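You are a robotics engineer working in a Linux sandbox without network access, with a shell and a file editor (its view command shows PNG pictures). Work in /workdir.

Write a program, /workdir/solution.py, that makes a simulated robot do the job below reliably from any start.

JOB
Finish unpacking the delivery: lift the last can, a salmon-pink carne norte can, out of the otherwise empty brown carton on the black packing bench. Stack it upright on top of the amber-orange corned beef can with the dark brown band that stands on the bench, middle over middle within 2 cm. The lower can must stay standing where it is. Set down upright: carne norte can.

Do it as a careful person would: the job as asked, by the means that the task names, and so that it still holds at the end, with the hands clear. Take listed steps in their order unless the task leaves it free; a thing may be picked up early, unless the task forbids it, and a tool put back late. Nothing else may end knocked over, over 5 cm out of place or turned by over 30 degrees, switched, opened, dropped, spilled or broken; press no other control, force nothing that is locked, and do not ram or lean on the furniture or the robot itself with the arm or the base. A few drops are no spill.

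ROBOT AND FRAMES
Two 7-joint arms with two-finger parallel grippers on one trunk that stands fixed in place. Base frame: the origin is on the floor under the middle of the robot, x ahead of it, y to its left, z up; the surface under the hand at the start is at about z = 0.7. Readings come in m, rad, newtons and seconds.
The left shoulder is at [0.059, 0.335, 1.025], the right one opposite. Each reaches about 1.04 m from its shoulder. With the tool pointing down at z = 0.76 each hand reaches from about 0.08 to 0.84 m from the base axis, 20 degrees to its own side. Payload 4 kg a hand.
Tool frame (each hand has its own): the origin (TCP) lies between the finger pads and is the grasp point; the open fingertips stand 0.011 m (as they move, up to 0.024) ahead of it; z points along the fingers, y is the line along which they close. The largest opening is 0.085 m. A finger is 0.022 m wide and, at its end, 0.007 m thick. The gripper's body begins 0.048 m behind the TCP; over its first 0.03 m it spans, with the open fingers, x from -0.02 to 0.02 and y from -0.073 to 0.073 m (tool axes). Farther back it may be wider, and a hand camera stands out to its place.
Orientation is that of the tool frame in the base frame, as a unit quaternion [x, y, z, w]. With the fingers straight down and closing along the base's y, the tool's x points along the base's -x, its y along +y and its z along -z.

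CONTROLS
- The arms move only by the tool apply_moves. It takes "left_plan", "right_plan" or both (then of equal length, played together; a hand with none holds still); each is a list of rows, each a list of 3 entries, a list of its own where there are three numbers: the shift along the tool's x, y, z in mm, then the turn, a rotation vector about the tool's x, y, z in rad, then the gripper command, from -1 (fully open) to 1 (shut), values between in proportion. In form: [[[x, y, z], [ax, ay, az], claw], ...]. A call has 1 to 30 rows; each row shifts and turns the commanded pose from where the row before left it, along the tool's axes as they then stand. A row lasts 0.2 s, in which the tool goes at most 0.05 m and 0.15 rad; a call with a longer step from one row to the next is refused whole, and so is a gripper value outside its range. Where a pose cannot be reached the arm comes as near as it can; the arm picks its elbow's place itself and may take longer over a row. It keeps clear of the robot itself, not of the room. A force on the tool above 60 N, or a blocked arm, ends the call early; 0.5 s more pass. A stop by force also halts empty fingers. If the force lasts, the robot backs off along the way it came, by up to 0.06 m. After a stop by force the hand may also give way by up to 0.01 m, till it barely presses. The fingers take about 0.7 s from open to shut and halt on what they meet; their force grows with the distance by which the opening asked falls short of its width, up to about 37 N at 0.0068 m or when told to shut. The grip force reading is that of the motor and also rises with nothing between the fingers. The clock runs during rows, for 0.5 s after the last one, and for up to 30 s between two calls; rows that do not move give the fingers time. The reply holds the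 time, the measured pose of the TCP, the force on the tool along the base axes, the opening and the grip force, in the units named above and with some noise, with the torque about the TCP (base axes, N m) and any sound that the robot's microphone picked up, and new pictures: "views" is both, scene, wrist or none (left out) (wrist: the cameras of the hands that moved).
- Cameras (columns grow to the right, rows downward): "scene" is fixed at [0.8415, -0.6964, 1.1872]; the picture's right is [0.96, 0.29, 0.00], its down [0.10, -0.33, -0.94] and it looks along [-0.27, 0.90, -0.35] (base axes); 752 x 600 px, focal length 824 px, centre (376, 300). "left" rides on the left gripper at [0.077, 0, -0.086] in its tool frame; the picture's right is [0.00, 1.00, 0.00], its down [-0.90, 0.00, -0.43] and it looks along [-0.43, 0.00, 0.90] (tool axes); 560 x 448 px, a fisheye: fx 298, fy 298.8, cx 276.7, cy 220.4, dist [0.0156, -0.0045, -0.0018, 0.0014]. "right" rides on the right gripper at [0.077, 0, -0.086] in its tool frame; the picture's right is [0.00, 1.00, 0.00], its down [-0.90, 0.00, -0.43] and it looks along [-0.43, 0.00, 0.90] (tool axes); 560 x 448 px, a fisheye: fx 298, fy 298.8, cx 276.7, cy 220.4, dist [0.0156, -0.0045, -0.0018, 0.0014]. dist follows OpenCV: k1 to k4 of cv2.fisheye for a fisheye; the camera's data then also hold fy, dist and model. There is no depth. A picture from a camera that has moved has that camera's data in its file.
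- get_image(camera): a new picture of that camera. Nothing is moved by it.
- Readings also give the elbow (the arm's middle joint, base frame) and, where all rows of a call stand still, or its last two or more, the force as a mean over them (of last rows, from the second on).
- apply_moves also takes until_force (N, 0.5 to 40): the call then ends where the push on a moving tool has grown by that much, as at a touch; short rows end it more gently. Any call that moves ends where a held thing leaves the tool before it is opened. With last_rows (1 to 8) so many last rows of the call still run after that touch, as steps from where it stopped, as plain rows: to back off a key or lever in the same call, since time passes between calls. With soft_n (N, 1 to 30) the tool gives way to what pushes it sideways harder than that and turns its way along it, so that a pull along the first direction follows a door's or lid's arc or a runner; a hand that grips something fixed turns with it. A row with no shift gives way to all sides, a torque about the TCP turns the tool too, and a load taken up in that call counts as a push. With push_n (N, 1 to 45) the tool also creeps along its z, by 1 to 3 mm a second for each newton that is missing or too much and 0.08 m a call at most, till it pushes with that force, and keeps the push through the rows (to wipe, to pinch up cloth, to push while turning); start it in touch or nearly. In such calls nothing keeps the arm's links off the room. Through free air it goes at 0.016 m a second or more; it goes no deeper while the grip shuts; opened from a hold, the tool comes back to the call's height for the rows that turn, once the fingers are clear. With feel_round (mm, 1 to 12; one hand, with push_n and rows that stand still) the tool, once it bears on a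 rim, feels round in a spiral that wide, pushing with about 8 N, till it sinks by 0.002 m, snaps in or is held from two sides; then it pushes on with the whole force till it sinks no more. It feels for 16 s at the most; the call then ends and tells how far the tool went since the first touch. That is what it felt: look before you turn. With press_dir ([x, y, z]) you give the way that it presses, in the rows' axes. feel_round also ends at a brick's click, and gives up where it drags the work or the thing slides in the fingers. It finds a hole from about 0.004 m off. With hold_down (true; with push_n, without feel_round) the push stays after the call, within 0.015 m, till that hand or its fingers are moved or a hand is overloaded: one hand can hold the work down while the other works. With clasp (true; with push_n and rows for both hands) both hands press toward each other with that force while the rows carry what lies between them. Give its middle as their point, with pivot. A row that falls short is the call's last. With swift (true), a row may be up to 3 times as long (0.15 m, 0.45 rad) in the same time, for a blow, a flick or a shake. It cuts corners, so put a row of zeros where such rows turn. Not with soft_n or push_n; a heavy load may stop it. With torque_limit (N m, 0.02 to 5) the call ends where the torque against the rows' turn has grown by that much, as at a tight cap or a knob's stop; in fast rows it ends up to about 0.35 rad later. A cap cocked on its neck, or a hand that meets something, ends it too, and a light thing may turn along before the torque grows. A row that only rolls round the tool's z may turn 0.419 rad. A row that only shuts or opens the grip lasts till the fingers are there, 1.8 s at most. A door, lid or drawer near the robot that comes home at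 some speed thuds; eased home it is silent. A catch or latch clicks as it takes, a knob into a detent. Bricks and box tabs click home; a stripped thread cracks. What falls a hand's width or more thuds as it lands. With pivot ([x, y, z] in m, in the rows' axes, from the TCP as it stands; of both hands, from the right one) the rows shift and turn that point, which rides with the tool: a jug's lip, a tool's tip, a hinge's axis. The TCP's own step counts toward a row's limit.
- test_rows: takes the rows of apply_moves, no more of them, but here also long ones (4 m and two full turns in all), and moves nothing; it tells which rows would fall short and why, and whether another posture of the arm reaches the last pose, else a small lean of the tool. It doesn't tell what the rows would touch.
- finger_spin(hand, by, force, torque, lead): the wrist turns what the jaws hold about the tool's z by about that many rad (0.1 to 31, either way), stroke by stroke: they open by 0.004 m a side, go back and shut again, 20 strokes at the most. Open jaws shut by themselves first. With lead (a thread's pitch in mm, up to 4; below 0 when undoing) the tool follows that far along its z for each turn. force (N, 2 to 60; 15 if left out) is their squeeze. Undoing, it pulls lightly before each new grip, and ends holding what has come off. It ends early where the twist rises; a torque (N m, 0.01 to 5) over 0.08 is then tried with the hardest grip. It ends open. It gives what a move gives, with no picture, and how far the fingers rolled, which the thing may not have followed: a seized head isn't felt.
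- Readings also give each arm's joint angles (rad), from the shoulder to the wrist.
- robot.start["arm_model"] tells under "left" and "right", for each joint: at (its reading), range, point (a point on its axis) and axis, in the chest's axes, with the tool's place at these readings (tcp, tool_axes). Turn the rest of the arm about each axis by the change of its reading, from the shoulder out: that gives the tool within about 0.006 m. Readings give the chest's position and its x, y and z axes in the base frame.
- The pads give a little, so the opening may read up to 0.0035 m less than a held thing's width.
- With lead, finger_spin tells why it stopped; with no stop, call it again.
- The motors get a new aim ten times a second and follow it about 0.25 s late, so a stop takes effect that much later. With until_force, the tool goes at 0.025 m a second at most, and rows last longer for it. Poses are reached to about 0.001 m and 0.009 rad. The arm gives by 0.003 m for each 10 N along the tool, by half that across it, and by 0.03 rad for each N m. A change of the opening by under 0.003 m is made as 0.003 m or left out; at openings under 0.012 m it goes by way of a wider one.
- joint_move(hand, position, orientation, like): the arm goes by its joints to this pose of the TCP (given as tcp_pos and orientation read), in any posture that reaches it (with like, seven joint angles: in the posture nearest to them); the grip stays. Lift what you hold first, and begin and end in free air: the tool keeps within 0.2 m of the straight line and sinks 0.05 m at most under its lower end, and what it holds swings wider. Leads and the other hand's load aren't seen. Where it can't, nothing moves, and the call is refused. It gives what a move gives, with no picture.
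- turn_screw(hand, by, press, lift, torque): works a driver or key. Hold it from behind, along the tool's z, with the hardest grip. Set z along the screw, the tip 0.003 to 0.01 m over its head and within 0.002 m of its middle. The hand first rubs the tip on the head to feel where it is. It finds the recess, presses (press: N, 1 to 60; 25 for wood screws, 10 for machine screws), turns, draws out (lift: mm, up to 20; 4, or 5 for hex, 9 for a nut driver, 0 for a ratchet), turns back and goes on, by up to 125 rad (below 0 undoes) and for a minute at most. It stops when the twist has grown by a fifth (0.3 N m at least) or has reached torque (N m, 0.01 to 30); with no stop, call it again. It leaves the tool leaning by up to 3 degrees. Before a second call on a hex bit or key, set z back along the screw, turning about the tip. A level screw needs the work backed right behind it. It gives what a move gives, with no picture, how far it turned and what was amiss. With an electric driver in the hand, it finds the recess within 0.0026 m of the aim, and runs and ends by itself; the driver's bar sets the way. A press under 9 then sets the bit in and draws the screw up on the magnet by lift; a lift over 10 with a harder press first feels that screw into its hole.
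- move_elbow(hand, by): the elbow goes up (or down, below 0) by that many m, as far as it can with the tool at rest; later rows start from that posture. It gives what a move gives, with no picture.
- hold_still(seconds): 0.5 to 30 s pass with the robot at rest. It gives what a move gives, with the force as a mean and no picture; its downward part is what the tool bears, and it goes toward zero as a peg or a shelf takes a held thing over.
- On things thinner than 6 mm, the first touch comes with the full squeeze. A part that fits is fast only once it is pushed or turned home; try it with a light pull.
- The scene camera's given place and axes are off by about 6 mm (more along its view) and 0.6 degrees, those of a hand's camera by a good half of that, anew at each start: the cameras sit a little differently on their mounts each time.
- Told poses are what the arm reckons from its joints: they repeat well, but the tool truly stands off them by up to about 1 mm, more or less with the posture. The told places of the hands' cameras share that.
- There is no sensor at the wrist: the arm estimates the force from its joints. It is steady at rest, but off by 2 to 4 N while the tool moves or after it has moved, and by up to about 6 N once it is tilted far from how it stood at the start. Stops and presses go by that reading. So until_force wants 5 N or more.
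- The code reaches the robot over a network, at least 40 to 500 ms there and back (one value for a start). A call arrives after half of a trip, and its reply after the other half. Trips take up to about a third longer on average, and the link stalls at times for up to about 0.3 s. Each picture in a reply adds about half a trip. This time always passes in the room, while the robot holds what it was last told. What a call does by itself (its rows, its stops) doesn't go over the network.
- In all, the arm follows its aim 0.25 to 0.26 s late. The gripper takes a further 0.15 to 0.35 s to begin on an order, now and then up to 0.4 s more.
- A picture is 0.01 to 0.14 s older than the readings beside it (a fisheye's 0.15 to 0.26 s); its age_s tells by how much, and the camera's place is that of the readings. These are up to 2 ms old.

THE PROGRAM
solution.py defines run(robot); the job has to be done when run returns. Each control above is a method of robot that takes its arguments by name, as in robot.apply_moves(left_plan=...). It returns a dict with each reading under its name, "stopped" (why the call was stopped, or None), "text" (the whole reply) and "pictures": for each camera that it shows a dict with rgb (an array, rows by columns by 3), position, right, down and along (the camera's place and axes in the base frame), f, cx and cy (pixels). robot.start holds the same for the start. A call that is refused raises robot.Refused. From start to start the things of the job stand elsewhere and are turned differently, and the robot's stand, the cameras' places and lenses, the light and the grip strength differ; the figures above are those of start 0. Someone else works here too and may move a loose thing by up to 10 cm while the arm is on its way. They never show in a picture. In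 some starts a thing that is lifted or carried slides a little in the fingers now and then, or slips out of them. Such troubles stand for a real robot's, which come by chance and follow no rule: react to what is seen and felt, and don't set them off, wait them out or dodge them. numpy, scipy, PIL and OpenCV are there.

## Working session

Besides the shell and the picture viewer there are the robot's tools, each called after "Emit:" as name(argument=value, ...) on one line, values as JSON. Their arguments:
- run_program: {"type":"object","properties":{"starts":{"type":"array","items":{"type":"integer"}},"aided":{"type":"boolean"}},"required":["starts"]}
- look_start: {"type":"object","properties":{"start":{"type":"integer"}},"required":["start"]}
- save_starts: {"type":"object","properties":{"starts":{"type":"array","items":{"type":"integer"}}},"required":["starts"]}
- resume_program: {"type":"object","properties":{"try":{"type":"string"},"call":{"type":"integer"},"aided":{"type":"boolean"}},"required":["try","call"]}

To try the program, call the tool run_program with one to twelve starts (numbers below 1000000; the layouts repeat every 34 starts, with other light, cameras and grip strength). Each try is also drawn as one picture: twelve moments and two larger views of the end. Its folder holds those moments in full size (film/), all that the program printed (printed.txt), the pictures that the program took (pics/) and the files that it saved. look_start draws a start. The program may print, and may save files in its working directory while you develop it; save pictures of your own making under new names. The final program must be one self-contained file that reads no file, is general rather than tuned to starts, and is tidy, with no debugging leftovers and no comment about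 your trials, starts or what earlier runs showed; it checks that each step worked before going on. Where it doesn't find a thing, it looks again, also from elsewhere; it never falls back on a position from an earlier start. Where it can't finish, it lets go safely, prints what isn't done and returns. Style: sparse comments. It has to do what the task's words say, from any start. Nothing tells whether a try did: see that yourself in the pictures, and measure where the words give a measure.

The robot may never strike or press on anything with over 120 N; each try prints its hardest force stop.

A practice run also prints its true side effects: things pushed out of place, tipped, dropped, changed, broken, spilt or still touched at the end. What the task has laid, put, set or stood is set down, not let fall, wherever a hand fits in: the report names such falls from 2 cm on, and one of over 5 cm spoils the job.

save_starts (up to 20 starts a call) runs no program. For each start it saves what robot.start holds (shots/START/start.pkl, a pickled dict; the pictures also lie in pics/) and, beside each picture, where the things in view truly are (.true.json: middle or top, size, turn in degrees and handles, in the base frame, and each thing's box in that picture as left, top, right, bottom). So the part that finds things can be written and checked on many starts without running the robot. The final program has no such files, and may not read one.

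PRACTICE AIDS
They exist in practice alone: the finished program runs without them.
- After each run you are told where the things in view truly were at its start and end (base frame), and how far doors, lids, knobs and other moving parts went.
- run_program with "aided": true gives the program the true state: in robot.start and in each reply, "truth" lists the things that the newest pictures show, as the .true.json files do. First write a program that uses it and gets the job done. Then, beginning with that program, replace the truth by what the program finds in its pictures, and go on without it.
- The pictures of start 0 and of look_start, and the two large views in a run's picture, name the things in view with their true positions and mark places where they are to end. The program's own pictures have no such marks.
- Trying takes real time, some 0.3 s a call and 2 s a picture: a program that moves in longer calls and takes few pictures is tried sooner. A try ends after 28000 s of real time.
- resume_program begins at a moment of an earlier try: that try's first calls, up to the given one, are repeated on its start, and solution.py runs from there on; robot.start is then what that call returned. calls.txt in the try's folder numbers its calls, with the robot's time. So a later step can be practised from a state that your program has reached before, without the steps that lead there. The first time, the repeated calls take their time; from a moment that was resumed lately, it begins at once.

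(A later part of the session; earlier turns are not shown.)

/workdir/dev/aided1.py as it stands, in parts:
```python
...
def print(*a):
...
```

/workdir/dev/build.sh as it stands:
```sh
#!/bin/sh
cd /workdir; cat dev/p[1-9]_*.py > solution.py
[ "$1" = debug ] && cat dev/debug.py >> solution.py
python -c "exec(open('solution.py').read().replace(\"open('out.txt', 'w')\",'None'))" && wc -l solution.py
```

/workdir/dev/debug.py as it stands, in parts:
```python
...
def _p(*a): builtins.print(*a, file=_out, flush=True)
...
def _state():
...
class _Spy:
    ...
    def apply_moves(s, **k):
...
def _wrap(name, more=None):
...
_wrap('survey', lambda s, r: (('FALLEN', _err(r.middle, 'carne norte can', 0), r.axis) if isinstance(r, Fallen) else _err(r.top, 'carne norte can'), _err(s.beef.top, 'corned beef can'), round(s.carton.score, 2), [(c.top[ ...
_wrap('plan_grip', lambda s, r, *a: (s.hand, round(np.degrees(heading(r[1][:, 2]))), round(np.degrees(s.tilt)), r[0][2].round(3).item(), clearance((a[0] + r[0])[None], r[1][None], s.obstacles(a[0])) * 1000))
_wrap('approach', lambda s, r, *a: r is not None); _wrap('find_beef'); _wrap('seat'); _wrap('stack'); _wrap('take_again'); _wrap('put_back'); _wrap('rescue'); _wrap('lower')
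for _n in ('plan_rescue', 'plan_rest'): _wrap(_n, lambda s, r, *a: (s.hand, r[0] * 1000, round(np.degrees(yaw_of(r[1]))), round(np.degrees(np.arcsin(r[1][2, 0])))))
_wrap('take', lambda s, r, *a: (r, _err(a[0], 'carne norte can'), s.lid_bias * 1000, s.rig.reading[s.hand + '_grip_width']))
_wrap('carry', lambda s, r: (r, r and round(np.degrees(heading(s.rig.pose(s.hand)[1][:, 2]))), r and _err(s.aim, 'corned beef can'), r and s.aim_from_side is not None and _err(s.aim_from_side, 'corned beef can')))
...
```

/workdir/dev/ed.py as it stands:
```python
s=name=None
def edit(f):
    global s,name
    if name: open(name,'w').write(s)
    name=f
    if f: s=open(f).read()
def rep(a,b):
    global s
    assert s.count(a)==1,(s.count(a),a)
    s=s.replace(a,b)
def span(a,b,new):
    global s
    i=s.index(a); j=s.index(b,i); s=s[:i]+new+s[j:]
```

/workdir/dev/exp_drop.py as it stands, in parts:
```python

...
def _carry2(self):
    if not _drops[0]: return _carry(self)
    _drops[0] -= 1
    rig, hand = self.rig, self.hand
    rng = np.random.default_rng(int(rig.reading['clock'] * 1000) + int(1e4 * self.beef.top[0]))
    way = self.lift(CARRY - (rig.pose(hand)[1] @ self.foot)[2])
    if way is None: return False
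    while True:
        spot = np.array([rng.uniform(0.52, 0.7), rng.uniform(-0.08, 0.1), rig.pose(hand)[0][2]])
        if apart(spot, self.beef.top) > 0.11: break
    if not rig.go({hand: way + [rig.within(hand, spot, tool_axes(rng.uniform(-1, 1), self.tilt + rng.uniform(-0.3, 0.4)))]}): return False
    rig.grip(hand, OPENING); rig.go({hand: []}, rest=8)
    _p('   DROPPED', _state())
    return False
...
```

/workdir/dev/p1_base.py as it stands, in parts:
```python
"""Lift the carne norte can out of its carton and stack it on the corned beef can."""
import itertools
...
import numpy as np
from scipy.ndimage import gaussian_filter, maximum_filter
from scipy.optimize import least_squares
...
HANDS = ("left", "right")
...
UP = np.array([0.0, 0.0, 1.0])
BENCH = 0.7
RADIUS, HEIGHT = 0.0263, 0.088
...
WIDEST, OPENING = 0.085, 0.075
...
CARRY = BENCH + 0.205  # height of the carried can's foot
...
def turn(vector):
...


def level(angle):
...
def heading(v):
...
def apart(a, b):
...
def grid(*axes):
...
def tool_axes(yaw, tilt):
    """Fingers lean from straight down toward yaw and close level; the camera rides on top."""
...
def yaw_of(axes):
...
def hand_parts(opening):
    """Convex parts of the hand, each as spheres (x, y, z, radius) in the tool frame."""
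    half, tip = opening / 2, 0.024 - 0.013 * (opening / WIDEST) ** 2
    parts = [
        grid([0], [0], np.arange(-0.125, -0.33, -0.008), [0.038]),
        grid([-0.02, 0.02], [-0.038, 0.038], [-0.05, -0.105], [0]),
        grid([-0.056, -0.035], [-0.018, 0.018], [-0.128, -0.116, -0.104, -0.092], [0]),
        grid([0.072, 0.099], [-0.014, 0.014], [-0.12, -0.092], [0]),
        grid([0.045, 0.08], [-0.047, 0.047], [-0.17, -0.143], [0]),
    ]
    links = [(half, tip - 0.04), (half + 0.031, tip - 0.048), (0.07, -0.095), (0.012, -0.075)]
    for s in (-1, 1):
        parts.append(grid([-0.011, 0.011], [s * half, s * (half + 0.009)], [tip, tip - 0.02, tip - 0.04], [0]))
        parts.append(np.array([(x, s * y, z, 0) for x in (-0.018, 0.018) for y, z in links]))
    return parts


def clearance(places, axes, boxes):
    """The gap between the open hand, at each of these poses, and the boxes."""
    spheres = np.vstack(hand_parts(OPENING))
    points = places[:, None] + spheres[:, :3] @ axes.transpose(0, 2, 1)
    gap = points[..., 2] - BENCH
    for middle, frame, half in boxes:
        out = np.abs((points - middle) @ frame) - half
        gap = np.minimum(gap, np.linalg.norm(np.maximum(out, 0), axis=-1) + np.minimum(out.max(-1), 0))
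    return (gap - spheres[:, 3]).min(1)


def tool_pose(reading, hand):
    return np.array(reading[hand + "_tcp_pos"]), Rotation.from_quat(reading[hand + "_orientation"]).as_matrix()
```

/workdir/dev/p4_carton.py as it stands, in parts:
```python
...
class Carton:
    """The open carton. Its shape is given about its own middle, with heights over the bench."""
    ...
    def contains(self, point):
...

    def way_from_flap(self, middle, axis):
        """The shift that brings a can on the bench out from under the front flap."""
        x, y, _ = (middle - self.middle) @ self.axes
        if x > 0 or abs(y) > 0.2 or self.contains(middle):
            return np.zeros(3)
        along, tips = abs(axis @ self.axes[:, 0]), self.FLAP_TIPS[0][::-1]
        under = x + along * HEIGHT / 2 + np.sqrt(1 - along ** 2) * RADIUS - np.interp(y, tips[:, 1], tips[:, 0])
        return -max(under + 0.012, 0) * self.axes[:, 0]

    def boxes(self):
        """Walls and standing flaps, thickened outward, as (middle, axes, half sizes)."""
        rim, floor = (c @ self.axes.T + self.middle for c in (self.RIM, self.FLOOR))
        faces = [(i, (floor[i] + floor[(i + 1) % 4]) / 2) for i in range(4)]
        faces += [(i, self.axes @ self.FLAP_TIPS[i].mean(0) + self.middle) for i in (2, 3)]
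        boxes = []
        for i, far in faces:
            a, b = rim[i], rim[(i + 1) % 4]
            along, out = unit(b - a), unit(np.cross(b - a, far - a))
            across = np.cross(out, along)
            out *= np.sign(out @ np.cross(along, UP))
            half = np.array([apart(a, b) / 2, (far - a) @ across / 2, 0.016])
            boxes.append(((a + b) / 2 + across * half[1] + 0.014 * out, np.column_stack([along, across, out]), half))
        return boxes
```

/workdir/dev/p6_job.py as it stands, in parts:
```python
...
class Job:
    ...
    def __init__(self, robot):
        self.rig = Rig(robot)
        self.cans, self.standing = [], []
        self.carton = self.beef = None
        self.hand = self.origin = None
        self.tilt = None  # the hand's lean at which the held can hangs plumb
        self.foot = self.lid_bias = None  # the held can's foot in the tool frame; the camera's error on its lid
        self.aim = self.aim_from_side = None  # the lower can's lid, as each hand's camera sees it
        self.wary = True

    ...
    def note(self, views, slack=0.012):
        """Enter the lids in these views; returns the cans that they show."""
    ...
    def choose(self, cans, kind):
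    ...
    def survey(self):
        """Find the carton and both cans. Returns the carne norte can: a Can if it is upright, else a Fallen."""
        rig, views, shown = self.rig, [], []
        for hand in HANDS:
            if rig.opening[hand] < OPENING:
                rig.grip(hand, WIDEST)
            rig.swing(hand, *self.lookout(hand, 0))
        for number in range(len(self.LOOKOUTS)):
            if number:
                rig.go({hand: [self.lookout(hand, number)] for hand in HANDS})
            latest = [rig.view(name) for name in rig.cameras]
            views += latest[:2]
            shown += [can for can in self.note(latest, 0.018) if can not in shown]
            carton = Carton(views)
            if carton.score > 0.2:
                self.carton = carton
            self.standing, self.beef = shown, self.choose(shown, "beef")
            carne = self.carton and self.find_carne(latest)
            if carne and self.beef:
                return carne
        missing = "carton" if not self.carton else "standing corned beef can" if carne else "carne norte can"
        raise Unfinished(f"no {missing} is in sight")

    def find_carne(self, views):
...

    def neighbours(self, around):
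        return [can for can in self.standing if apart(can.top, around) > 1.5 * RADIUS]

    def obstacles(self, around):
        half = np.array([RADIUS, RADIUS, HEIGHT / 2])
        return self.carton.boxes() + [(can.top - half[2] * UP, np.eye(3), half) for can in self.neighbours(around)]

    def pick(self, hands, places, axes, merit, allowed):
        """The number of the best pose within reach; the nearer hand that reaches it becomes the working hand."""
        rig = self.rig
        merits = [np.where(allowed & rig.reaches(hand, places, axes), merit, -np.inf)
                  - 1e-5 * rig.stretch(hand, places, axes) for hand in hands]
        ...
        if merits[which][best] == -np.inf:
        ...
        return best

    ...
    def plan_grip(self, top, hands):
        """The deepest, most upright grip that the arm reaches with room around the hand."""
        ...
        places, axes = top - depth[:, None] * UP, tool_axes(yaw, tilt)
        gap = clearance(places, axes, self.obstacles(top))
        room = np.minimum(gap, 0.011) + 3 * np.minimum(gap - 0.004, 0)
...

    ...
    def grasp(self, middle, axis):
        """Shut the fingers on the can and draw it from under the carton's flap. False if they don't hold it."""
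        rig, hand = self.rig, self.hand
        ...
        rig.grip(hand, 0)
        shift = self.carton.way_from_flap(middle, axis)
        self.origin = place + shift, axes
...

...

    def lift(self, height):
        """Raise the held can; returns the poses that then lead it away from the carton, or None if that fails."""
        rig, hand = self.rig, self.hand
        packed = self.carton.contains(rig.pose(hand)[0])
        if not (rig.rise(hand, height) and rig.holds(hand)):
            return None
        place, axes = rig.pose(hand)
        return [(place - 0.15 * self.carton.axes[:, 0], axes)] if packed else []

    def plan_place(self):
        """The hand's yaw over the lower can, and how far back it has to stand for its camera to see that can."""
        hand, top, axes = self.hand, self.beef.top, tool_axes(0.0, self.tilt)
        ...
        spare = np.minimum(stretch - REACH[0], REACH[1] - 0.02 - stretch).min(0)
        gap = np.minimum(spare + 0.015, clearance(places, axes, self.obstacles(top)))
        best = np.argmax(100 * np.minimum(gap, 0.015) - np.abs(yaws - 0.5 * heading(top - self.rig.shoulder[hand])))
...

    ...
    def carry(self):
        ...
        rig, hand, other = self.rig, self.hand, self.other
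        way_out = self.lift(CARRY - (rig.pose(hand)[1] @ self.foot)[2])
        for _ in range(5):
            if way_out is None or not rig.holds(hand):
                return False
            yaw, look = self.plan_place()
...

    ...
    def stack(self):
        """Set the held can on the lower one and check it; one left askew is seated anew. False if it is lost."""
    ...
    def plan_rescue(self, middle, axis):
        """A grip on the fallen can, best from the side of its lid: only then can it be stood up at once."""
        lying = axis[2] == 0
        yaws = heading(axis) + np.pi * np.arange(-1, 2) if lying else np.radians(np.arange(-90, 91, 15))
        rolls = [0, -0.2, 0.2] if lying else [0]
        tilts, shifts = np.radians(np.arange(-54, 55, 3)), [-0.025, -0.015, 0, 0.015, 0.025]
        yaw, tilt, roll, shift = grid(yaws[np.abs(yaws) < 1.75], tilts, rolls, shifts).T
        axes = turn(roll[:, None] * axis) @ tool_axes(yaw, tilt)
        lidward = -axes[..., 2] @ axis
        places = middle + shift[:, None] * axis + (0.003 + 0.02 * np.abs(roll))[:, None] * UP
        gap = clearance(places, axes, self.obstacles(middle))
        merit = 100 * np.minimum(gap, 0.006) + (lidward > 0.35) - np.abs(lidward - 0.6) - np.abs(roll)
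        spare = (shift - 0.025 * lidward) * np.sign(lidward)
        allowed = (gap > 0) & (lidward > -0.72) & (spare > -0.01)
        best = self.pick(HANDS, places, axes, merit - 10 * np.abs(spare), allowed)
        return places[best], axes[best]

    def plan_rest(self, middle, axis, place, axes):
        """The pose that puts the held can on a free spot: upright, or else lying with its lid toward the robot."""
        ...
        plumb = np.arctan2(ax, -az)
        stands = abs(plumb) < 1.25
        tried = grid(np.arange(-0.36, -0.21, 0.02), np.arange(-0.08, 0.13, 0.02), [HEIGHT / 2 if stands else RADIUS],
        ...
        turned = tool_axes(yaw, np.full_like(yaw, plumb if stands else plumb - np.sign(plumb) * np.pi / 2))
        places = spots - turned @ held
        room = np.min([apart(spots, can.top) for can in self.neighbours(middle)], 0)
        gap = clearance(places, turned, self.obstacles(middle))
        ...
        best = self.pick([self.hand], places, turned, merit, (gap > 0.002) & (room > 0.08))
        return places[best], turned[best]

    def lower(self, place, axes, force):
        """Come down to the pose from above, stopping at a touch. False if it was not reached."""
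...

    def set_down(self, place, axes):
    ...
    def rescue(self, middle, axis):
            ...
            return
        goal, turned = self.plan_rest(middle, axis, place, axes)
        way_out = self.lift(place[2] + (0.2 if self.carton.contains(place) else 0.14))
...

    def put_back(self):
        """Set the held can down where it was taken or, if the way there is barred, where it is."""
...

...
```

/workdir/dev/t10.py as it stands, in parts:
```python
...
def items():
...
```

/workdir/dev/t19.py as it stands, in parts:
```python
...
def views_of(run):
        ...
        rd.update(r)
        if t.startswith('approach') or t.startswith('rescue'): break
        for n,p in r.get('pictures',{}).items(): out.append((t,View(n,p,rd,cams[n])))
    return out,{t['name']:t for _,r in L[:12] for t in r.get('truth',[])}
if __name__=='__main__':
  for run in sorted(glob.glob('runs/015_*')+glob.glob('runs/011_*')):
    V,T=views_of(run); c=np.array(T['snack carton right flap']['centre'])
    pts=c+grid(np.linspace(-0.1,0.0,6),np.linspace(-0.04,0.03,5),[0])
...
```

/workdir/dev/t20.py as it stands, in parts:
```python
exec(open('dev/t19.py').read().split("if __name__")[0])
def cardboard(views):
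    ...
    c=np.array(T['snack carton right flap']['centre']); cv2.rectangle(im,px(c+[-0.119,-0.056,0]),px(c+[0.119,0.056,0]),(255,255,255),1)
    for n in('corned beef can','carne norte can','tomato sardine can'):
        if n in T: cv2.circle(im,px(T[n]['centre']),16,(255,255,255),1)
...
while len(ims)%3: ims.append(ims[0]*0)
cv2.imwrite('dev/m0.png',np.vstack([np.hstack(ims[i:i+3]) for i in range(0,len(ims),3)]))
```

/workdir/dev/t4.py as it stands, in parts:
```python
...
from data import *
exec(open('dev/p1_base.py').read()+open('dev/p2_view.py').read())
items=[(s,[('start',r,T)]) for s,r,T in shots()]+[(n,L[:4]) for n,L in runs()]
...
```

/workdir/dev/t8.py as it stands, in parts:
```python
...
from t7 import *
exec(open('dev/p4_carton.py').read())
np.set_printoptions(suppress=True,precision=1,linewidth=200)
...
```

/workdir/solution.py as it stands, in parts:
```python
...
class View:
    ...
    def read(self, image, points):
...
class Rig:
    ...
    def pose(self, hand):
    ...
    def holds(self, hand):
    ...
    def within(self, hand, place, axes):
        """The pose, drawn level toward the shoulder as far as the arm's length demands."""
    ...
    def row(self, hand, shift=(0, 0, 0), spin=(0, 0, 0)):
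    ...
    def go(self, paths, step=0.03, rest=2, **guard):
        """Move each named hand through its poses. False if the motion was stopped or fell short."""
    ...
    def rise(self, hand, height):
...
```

```bash
cd /workdir; mkdir -p dev/v1; cp dev/p[1-9]_*.py dev/debug.py dev/v1/; cat > /tmp/e.py <<'EOF'
exec(open('dev/ed.py').read())
edit('dev/p1_base.py')
rep("from scipy.ndimage import gaussian_filter, maximum_filter","from scipy.ndimage import binary_opening, distance_transform_edt, gaussian_filter, map_coordinates, maximum_filter")
rep("(half + 0.031, tip - 0.048), (0.07, -0.095)","(half + 0.031, tip - 0.048), (0.069, -0.065), (0.07, -0.095)")
span("def clearance(","def tool_pose(",'''def between(poses, count):
    """Places and axes at even steps from each of these poses to the next."""
    steps = [(a + k * (b - a), start @ turn(k * Rotation.from_matrix(start.T @ end).as_rotvec()))
             for (a, start), (b, end) in zip(poses, poses[1:]) for k in np.linspace(0, 1, count)]
    return [np.array(column) for column in zip(*steps)]


''')
edit('dev/p4_carton.py')
span("    def way_from_flap(","    def boxes(","")
s+='''

class Cardboard:
    """The space over the bench, beside the carton, that looks like cardboard in every view, with all under it."""

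    CORNER, STEP, SHAPE = np.array([0.45, -0.4, BENCH]), 0.005, (90, 180, 50)

    def __init__(self, views, carton):
        points = self.CORNER + self.STEP * np.moveaxis(np.indices(self.SHAPE), 0, -1)
        local = (points - carton.middle) @ carton.axes
        solid = ((local[..., 0] < -0.14) | (np.abs(local[..., 1]) > 0.19)) & (np.abs(local[..., 2] - 0.14) < 0.045)
        shown = np.zeros(self.SHAPE)
        for view in views:
            red, green, blue = np.moveaxis(cv2.blur(view.log, (3, 3)), -1, 0)
            brown = (np.hypot(red - green - 0.12, green - blue - 0.22) < 0.11).astype(np.float32)
            brown = cv2.dilate(cv2.erode(brown, np.ones((3, 3))), np.ones((5, 5)))
            seen = view.read(view.free, points[solid]) > 0.9
            shown[solid] += seen
            solid[solid] = ~seen | (view.read(brown, points[solid]) > 0.5)
        solid = binary_opening(solid & (shown >= 2), np.ones((3, 3, 2)))
        solid = np.maximum.accumulate(solid[..., ::-1], -1)[..., ::-1]
        self.depth = np.ones(self.SHAPE)
        if solid.any():
            self.depth = self.STEP * (distance_transform_edt(~solid) - distance_transform_edt(solid))

    def distance(self, points):
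        return map_coordinates(self.depth, np.moveaxis((points - self.CORNER) / self.STEP, -1, 0), order=1, cval=1)


class Obstacles:
    """What the hand and its load have to keep clear of."""

    def __init__(self, carton, cardboard, cans):
        self.boxes, self.cardboard, self.cans = carton.boxes(), cardboard, cans

    def distance(self, points):
        outs = [np.abs((points - middle) @ frame) - half for middle, frame, half in self.boxes]
        outs += [np.stack([apart(points, can.top) - RADIUS, points[..., 2] - can.top[2]], -1) for can in self.cans]
        gaps = [np.linalg.norm(np.maximum(out, 0), axis=-1) + np.minimum(out.max(-1), 0) for out in outs]
        return np.min([*gaps, self.cardboard.distance(points)], 0)

    def hand_gap(self, places, axes):
        spheres = np.vstack(hand_parts(OPENING))
        points = places[:, None] + spheres[:, :3] @ axes.transpose(0, 2, 1)
        return (np.minimum(self.distance(points), points[..., 2] - BENCH) - spheres[:, 3]).min(1)

    def can_gap(self, middles, axes):
        return np.min([self.distance(middles + along * axes) for along in (-0.03, 0, 0.03)], 0) - 0.03

    def way_free(self, middle, axis):
        """The least level shift after which the can may rise straight up."""
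        shifts = grid(*[np.arange(-12, 13) * 0.005] * 2, [0])
        gap = np.min([self.can_gap(middle + shifts + rise * UP, axis) for rise in (0, 0.06, 0.12)], 0)
        return shifts[np.argmax(10 * np.minimum(gap, 0.006) - apart(shifts, 0))]
'''
edit('dev/p6_job.py')
rep("self.carton = self.beef = None","self.carton = self.cardboard = self.beef = None")
rep("""            if carne and self.beef:
                return carne""","""            if carne and self.beef:
                self.cardboard = Cardboard(views + latest[2:], self.carton)
                return carne""")
span("    def neighbours(","    def pick(",'''    def obstacles(self, around):
        others = [can for can in self.standing if apart(can.top, around) > 1.5 * RADIUS]
        return Obstacles(self.carton, self.cardboard, others)

''')
rep("gap = clearance(places, axes, self.obstacles(top))","gap = self.obstacles(top).hand_gap(places, axes)")
rep("clearance(places, axes, self.obstacles(top)))","self.obstacles(top).hand_gap(places, axes))")
rep("gap = clearance(places, axes, self.obstacles(middle))","gap = self.obstacles(middle).hand_gap(places, axes)")
rep("and draw it from under the carton's flap.","and draw it from under any flap.")
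rep("shift = self.carton.way_from_flap(middle, axis)","shift = self.obstacles(middle).way_free(middle, axis) * (middle[2] < BENCH + HEIGHT)")
span("    def lift(","    def plan_place(","")
rep("""        way_out = self.lift(CARRY - (rig.pose(hand)[1] @ self.foot)[2])
        for _ in range(5):
            if way_out is None or not rig.holds(hand):
""","""        packed = self.carton.contains(rig.pose(hand)[0])
        if not rig.rise(hand, CARRY - (rig.pose(hand)[1] @ self.foot)[2]):
            return False
        place, axes = rig.pose(hand)
        way_out = [(place - 0.15 * self.carton.axes[:, 0], axes)] * packed
        for _ in range(5):
            if not rig.holds(hand):
""")
span("        room = np.min([apart(spots","        return places[best], turned[best]",'''        obstacles, ends = self.obstacles(middle), turned @ axes.T @ axis
        room, gap = obstacles.can_gap(spots, ends), obstacles.hand_gap(places, turned)
        merit = 20 * np.minimum(room, 0.08) + 50 * np.minimum(gap, 0.02) - apart(spots, middle)
        merit -= 0.1 * np.abs(yaw - yaw_of(axes)) + 0.5 * np.maximum(ends[:, 0], 0)
        best = self.pick([self.hand], places, turned, merit, (gap > 0.002) & (room > 0.02))
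''')
rep("""    def lower(self, place""",'''    def plan_flight(self, middle, axis, taken, goal):
        """The lowest free way for the can that was taken at one pose to over the goal, as poses of the hand."""
        (place, axes), obstacles = taken, self.obstacles(middle)
        start = self.rig.pose(self.hand)
        halfway = (start[0] + goal[0]) / 2, tool_axes((yaw_of(axes) + yaw_of(goal[1])) / 2, 0.0)
        for height in BENCH + np.arange(0.085, 0.32, 0.025):
            path = [self.rig.within(self.hand, np.append(p[:2], height), a) for p, a in (start, halfway, goal)]
            places, turned = between(path, 8)
            carried = turned @ axes.T
            room = obstacles.can_gap(places + carried @ (middle - place), carried @ axis)
            if min(room.min(), obstacles.hand_gap(places, turned).min()) > 0.01:
                break
        return path

    def lower(self, place''')
span("        goal, turned = self.plan_rest(","    def put_back(",'''        goal = self.plan_rest(middle, axis, place, axes)
        path = self.plan_flight(middle, axis, (place, axes), goal)
        if rig.rise(hand, path[0][0][2]) and rig.go({hand: path[1:]}, step=0.025) and rig.holds(hand):
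            self.set_down(*goal)

''')
edit('dev/debug.py')
rep("clearance((a[0] + r[0])[None], r[1][None], s.obstacles(a[0])) * 1000","s.obstacles(a[0]).hand_gap((a[0] + r[0])[None], r[1][None]) * 1000")
rep("_wrap('take', ","_wrap('plan_flight', lambda s, r, *a: r[0][0][2].round(3))\n_wrap('take', ")
edit('dev/exp_drop.py')
rep("""    way = self.lift(CARRY - (rig.pose(hand)[1] @ self.foot)[2])
    if way is None: return False
""","""    packed = self.carton.contains(rig.pose(hand)[0])
    if not rig.rise(hand, CARRY - (rig.pose(hand)[1] @ self.foot)[2]): return False
    place, axes = rig.pose(hand)
    way = [(place - 0.15 * self.carton.axes[:, 0], axes)] * packed
""")
edit(None)
EOF
python /tmp/e.py; sh dev/build.sh debug; grep -n "neighbours\|clearance\|self.lift" solution.py
cat > dev/t21.py <<'EOF'
# offline planning from logged views
exec(open('dev/t19.py').read().split("if __name__")[0])
def job_of(run):
    L=pickle.load(open(f'runs/{run}/log.pkl','rb'))
    job=Job(type('R',(),{'start':L[0][1]})()); rd={}; V=[]
    for t,r in L:
        rd.update(r)
        if t.startswith('approach') or t.startswith('rescue'): break
        V+=[View(n,p,rd,job.rig.cameras[n]) for n,p in r.get('pictures',{}).items()]
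    job.rig.reading=rd
    job.note(V[:5],0.03); job.standing=job.note(V[5:8],0.018); job.carton=Carton(V[5:7]); job.beef=job.choose(job.standing,'beef')
    t0=time.time(); job.cardboard=Cardboard(V[5:8],job.carton); job.dt=time.time()-t0
    job.carne=job.find_carne(V[5:8]); job.T={t['name']:t for _,r in L[:12] for t in r.get('truth',[])}
    return job
if __name__=='__main__':
  ims=[]
  for run in sys.argv[1:]:
    job=job_of(run); top=job.carne.top
    t0=time.time(); off,ax=job.plan_grip(top,HANDS); dt=time.time()-t0
    s='%s %.1f %.1f %s yaw %d tilt %d gap %.1f shift %s'%(run,job.dt,dt,job.hand,np.degrees(yaw_of(ax)),np.degrees(job.tilt),1000*job.obstacles(top).hand_gap((top+off)[None],ax[None])[0],job.obstacles(top).way_free(top-HEIGHT/2*UP,UP))
    job.foot=(-HEIGHT*UP-off)@ax*[1,0,1]
    for job.hand in HANDS:
        yaw,look=job.plan_place(); pl=job.beef.top-look[1]@job.foot
        s+=' | %s %d gap %.1f'%(job.hand,np.degrees(yaw),1000*job.obstacles(job.beef.top).hand_gap(pl[None],look[1][None])[0])
    print(s)
    H=(job.cardboard.depth<0).sum(-1)*0.005
    im=cv2.applyColorMap((H/0.2*255).astype(np.uint8),cv2.COLORMAP_JET); im[H==0]=0; im=cv2.resize(im,None,fx=3,fy=3,interpolation=cv2.INTER_NEAREST)
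    px=lambda p:(int((p[1]+0.4)/0.005*3+1),int((p[0]-0.45)/0.005*3+1)); T=job.T
    c=np.array(T['snack carton right flap']['centre']); cv2.rectangle(im,px(c+[-0.119,-0.056,0]),px(c+[0.119,0.056,0]),(255,255,255),1)
    for n in('corned beef can','carne norte can','tomato sardine can'):
        if n in T: cv2.circle(im,px(T[n]['centre']),16,(255,255,255),1)
    im=im[::-1,::-1].copy(); cv2.putText(im,run,(5,260),0,0.5,(255,255,255)); ims.append(im)
  while len(ims)%3: ims.append(ims[0]*0)
  cv2.imwrite('dev/m0.png',np.vstack([np.hstack(ims[i:i+3]) for i in range(0,len(ims),3)]))
EOF
python dev/t21.py 015_start1 015_start20 015_start23 015_start24 015_start26 015_start29 015_start30 015_start31 015_start32 015_start33 014_start15 014_start26; grep -h plan_grip runs/015_start*/out.txt | cut -c1-60 | awk 'NR%2'
```

```text
1179 solution.py
015_start1 0.2 0.5 left yaw -35 tilt 44 gap 4.9 shift [0. 0. 0.] | left 0 gap 63.4 | right 20 gap 77.4
015_start20 0.2 0.4 right yaw 29 tilt 29 gap 8.3 shift [0. 0. 0.] | left -20 gap 54.9 | right 5 gap 71.3
015_start23 0.2 0.4 right yaw -24 tilt 32 gap 10.0 shift [0. 0. 0.] | left -14 gap 95.8 | right 20 gap 112.1
015_start24 0.2 0.5 right yaw 29 tilt 29 gap 9.4 shift [0. 0. 0.] | left -20 gap 133.5 | right 20 gap 133.5
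015_start26 0.2 0.5 right yaw 4 tilt 29 gap 8.1 shift [0. 0. 0.] | left 35 gap 15.1 | right 35 gap 15.1
015_start29 0.2 0.5 right yaw 29 tilt 29 gap 9.1 shift [0. 0. 0.] | left -14 gap 30.5 | right 14 gap 35.9
015_start30 0.2 0.4 right yaw 29 tilt 29 gap 10.0 shift [0. 0. 0.] | left -14 gap 97.5 | right 14 gap 103.0
015_start31 0.2 0.5 right yaw 29 tilt 29 gap 9.7 shift [0. 0. 0.] | left 35 gap 15.3 | right 35 gap 15.3
015_start32 0.2 0.5 right yaw 29 tilt 29 gap 9.1 shift [0. 0. 0.] | left -20 gap 83.4 | right 14 gap 82.7
015_start33 0.3 0.5 right yaw 29 tilt 29 gap 9.7 shift [0. 0. 0.] | left -20 gap 61.3 | right 14 gap 48.7
014_start15 0.2 0.5 left yaw -24 tilt 31 gap 10.9 shift [0. 0. 0.] | left -14 gap 58.1 | right 14 gap 63.6
014_start26 0.2 0.5 right yaw 4 tilt 29 gap 8.0 shift [0. 0. 0.] | left 35 gap 15.1 | right 35 gap 15.1
  9    22s plan_grip 'left' -35 44 -0.008 [4.9] | [933   8 7
 10    30s plan_grip 'right' 30 30 -0.025 [8.3] | [883 -42 7
 10    24s plan_grip 'right' -25 32 -0.025 [10.] | [ 883 -14
 10    23s plan_grip 'right' 30 30 -0.025 [9.4] | [883 -42 7
 10    23s plan_grip 'right' 5 30 -0.025 [8.1] | [883 -92 74
  9    22s plan_grip 'right' 30 30 -0.025 [9.1] | [883 -92 7
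  9    21s plan_grip 'right' 30 30 -0.025 [10.] | [883 -42 7
 11    26s plan_grip 'right' 30 30 -0.025 [9.7] | [883 -42 7
 11    26s plan_grip 'right' 30 30 -0.025 [9.1] | [883 -42 7
  9    21s plan_grip 'right' 30 30 -0.025 [9.7] | [883 -42 7
```

View /workdir/dev/m0.png

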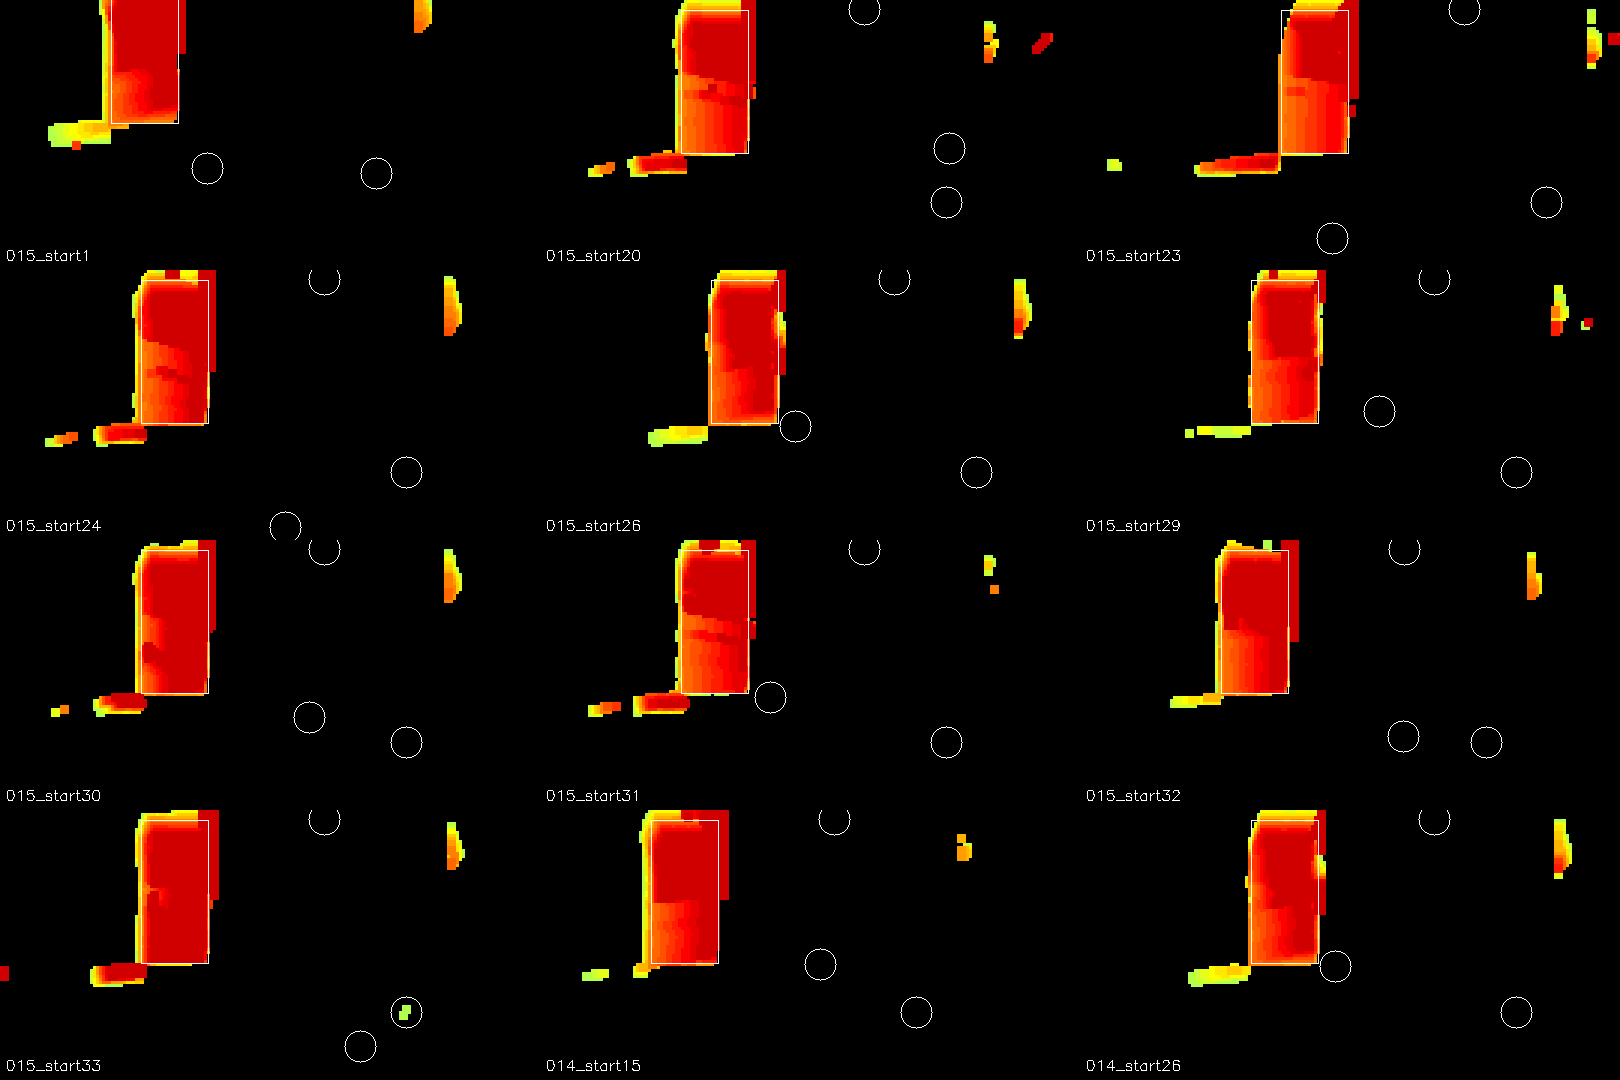

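```bash
cd /workdir; cat > dev/t22.py <<'EOF'
exec(open('dev/t21.py').read().split("if __name__=='__main__':\n  ims")[0])
rng=np.random.default_rng(1)
ims=[]
for run in sys.argv[1:]:
    job=job_of(run); job.standing=[c for c in job.standing if c is not job.carne]
    im=np.zeros((700,800,3),np.uint8); px=lambda p:(int(400-p[1]*1000),int(1000-p[0]*1000-20))
    c=np.array(job.T['snack carton right flap']['centre']); cv2.rectangle(im,px(c+[-0.119,-0.056,0]),px(c+[0.119,0.056,0]),(255,255,255),1)
    for can in job.standing: cv2.circle(im,px(can.top),26,(255,255,255),1)
    fl=job.carton.FLOOR@job.carton.axes.T+job.carton.middle; cv2.polylines(im,[np.array([px(p) for p in fl])],True,(255,255,255))
    n=0; res={}
    while n<150:
        axis=level(rng.uniform(0,6.283)); kind=['free','touch','carton'][n%5//2]
        if kind=='free': m=np.array([rng.uniform(0.3,0.76),rng.uniform(-0.2,0.3)+job.carton.middle[1]+0.055,BENCH+RADIUS])
        elif kind=='touch': m=job.beef.top*[1,1,0]+np.cross(UP,axis)*0.054+axis*rng.uniform(-0.045,0.045)+UP*(BENCH+RADIUS)
        else: m=job.carton.middle+job.carton.axes@[rng.uniform(-0.05,0.07),rng.uniform(-0.12,0.14),RADIUS+0.004]
        ends=[m+k*0.044*axis+s*RADIUS*np.cross(UP,axis) for k in(-1,1) for s in(-1,1)]
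        d=[cv2.pointPolygonTest(fl[:,:2].astype(np.float32),tuple(e[:2]),False) for e in ends]
        if kind=='carton' and min(d)<0 or kind!='carton' and max(d)>0: continue
        if min(apart(m+k*axis,can.top) for can in job.standing for k in(-0.03,0,0.03))<0.053: continue
        if m[0]>c[0]-0.15 and m[1]>c[1]+0.02: continue
        n+=1
        try:
            pl,ax=job.plan_rescue(m,axis); h=job.hand
            sh=job.obstacles(m).way_free(m,axis)
            job.rig.pose=lambda hand:(pl+sh,ax)
            goal=job.plan_rest(m,axis,pl,ax); path=job.plan_flight(m,axis,(pl,ax),goal)
            up=abs((goal[1]@ax.T@axis)[2])>0.9; z=path[0][0][2]
            col=(0,255,0) if up else (0,200,255); r='up' if up else 'relay'
            cv2.putText(im,'%d'%round(100*(z-BENCH)),px(m),0,0.4,(255,255,255)); res.setdefault(kind+'z',[]).append(z)
        except Unfinished: col=(0,0,255); r='none'
        res[kind+' '+r]=res.get(kind+' '+r,0)+1
        cv2.arrowedLine(im,px(m-0.03*axis),px(m+0.03*axis),col,1,tipLength=0.15)
    print(run,{k:(np.round(np.percentile(v,[25,50,90]),2).tolist() if k.endswith('z') else v) for k,v in sorted(res.items())}); ims.append(im)
cv2.imwrite('dev/m0.png',np.hstack(ims))
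EOF
time python dev/t22.py 014_start15 015_start26
```

```text
014_start15 {'carton none': 27, 'carton relay': 2, 'carton up': 1, 'cartonz': [0.94, 0.94, 0.96], 'free none': 4, 'free relay': 11, 'free up': 45, 'freez': [0.78, 0.78, 0.81], 'touch none': 34, 'touch relay': 16, 'touch up': 10, 'touchz': [0.81, 0.81, 0.84]}
015_start26 {'carton none': 29, 'carton relay': 1, 'cartonz': [0.94, 0.94, 0.94], 'free none': 12, 'free relay': 8, 'free up': 40, 'freez': [0.78, 0.78, 0.81], 'touch none': 41, 'touch relay': 9, 'touch up': 10, 'touchz': [0.81, 0.84, 0.89]}
real	0m54.819s
user	0m54.550s
sys	0m0.702s
```

View /workdir/dev/m0.png

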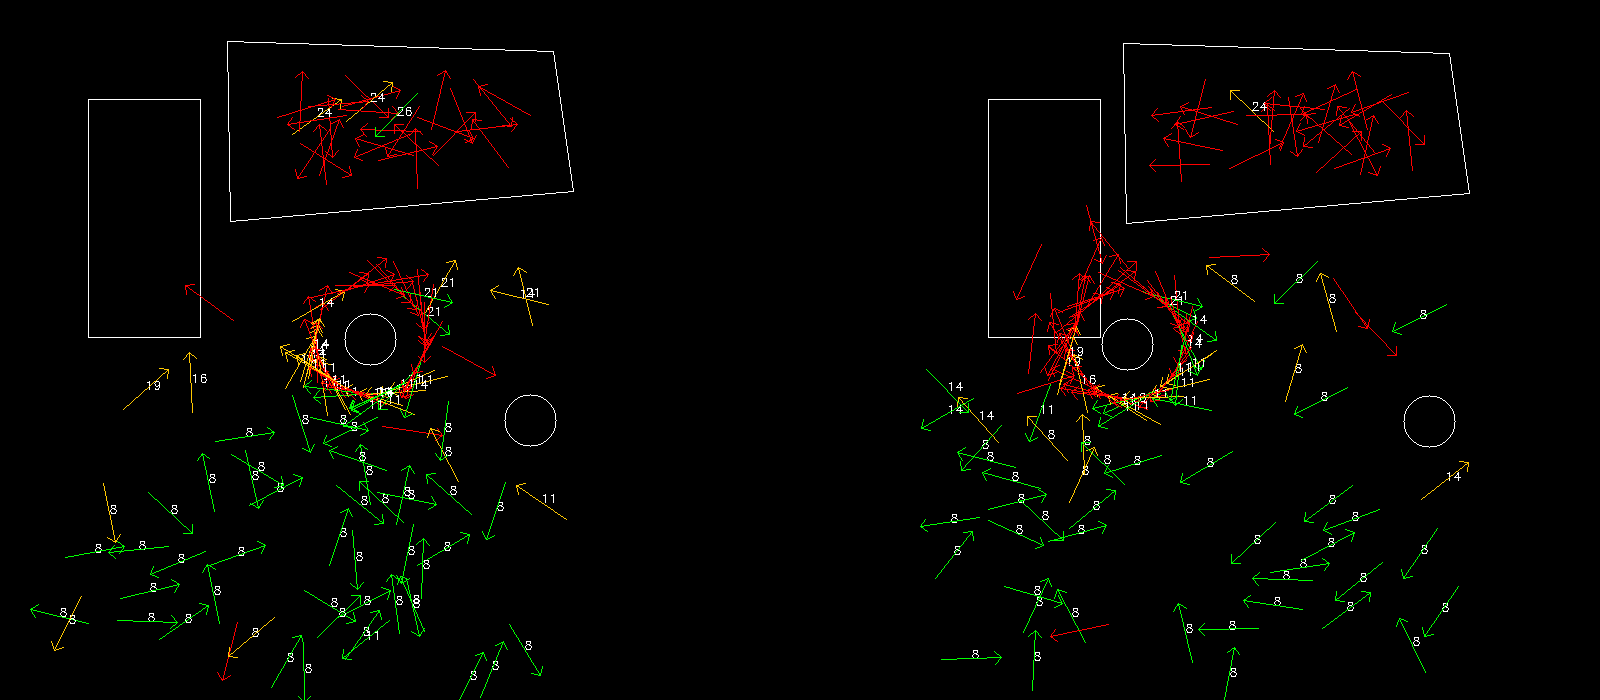

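```bash
cd /workdir; cat > /tmp/e.py <<'EOF'
exec(open('dev/ed.py').read())
edit('dev/p6_job.py')
span("        lying = axis[2] == 0","        return places[best], axes[best]\n\n    def plan_rest",'''        lying = axis[2] == 0
        yaws = heading(axis) + np.pi * np.arange(-1, 2) if lying else np.radians(np.arange(-90, 91, 15))
        skews, rolls = (np.linspace(-0.36, 0.36, 5),) * 2 if lying else ([0], [0])
        tilts, shifts = np.radians(np.arange(-54, 55, 4)), np.linspace(-0.033, 0.033, 7)
        yaw, skew, tilt, roll, shift = grid(yaws[np.abs(yaws) < 2], skews, tilts, rolls, shifts).T
        axes = turn(roll[:, None] * level(yaw + skew)) @ tool_axes(yaw + skew, tilt)
        lidward = -axes[..., 2] @ axis
        places = middle + shift[:, None] * axis + (0.003 + 0.02 * np.abs(roll))[:, None] * UP
        gap = self.obstacles(middle).hand_gap(places, axes)
        spare = (shift - 0.025 * lidward) * np.sign(lidward)
        merit = 100 * np.minimum(gap, 0.006) + 400 * np.minimum(gap, 0) + (lidward > 0.35) - np.abs(lidward - 0.6)
        merit -= np.abs(roll) + np.abs(skew) + 10 * np.abs(spare)
        allowed = (gap > -0.004) & (spare > -0.03 + 0.02 * np.abs(lidward)) & (np.abs(yaw + skew) < 1.8)
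        best = self.pick(HANDS, places, axes, merit, allowed)
''')
edit(None)
EOF
python /tmp/e.py; sh dev/build.sh debug; time python dev/t22.py 014_start15 015_start26
```

```text
1180 solution.py
014_start15 {'carton none': 16, 'carton relay': 8, 'carton up': 6, 'cartonz': [0.94, 0.95, 0.96], 'free none': 4, 'free relay': 6, 'free up': 50, 'freez': [0.78, 0.78, 0.81], 'touch none': 11, 'touch relay': 23, 'touch up': 26, 'touchz': [0.81, 0.84, 0.91]}
015_start26 {'carton none': 14, 'carton relay': 14, 'carton up': 2, 'cartonz': [0.94, 0.94, 0.95], 'free none': 8, 'free relay': 5, 'free up': 47, 'freez': [0.78, 0.78, 0.84], 'touch none': 21, 'touch relay': 16, 'touch up': 23, 'touchz': [0.81, 0.84, 0.91]}
real	4m7.704s
user	3m50.183s
sys	0m16.528s
```

View /workdir/dev/m0.png

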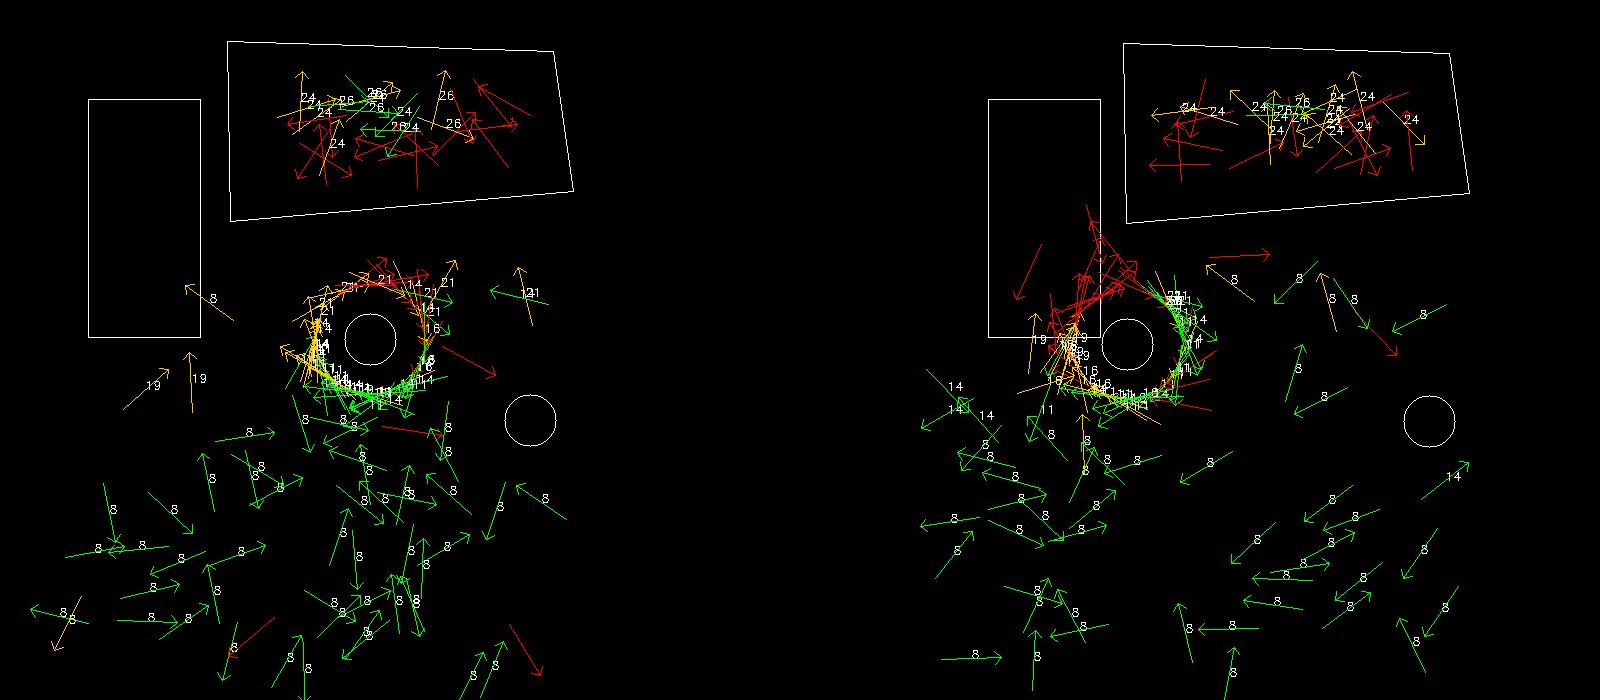

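```bash
cd /workdir; cat > /tmp/e.py <<'EOF'
exec(open('dev/ed.py').read())
edit('dev/p6_job.py')
span("        stands = abs(plumb) < 1.25","        places = spots - turned @ held",'''        x, y, yaw, stands = grid(np.arange(-0.36, -0.21, 0.02), np.arange(-0.08, 0.13, 0.02),
                                 np.radians(np.arange(-100, 101, 10)), [0, abs(plumb) < 1.25]).T
        spots = self.carton.middle + np.column_stack([x, y, np.where(stands, HEIGHT / 2, RADIUS)]) @ self.carton.axes.T
        turned = tool_axes(yaw, plumb - (1 - stands) * np.sign(plumb) * np.pi / 2)
''')
rep("merit = 20 * np.minimum(room, 0.08) + 50","merit = 5 * stands + 20 * np.minimum(room, 0.08) + 50")
edit(None)
EOF
python /tmp/e.py; cat > dev/exp_slip.py <<'EOF'

# ---- dev only: lets the can go once along the normal carry, to practise the recovery
_drops = [1]
_carry = Job.carry
def _carry2(self):
    if not _drops[0]: return _carry(self)
    _drops[0] -= 1
    rig, hand = self.rig, self.hand
    rng = np.random.default_rng(int(rig.reading['clock'] * 1000) + int(1e4 * self.beef.top[0]))
    if not rig.rise(hand, CARRY - (rig.pose(hand)[1] @ self.foot)[2]): return False
    place, axes = rig.pose(hand)
    rows = rig.rows(hand, [(place - 0.15 * self.carton.axes[:, 0], axes), self.plan_place()[1]], 0.025)
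    k = int(rng.integers(0, len(rows) - 1))
    rig.opening[hand] = OPENING
    for r in rows[k:]: r[2] = rig.row(hand)[2]
    rig.reading.update(rig.robot.apply_moves(**{hand + '_plan': rows[:k + 4]}))
    rig.go({hand: []}, rest=10)
    _p('   DROPPED at row', k, 'of', len(rows), _state())
    return False
Job.carry = _carry2
EOF
sh dev/build.sh debug; cat dev/exp_slip.py >> solution.py
```

```text
1179 solution.py
```

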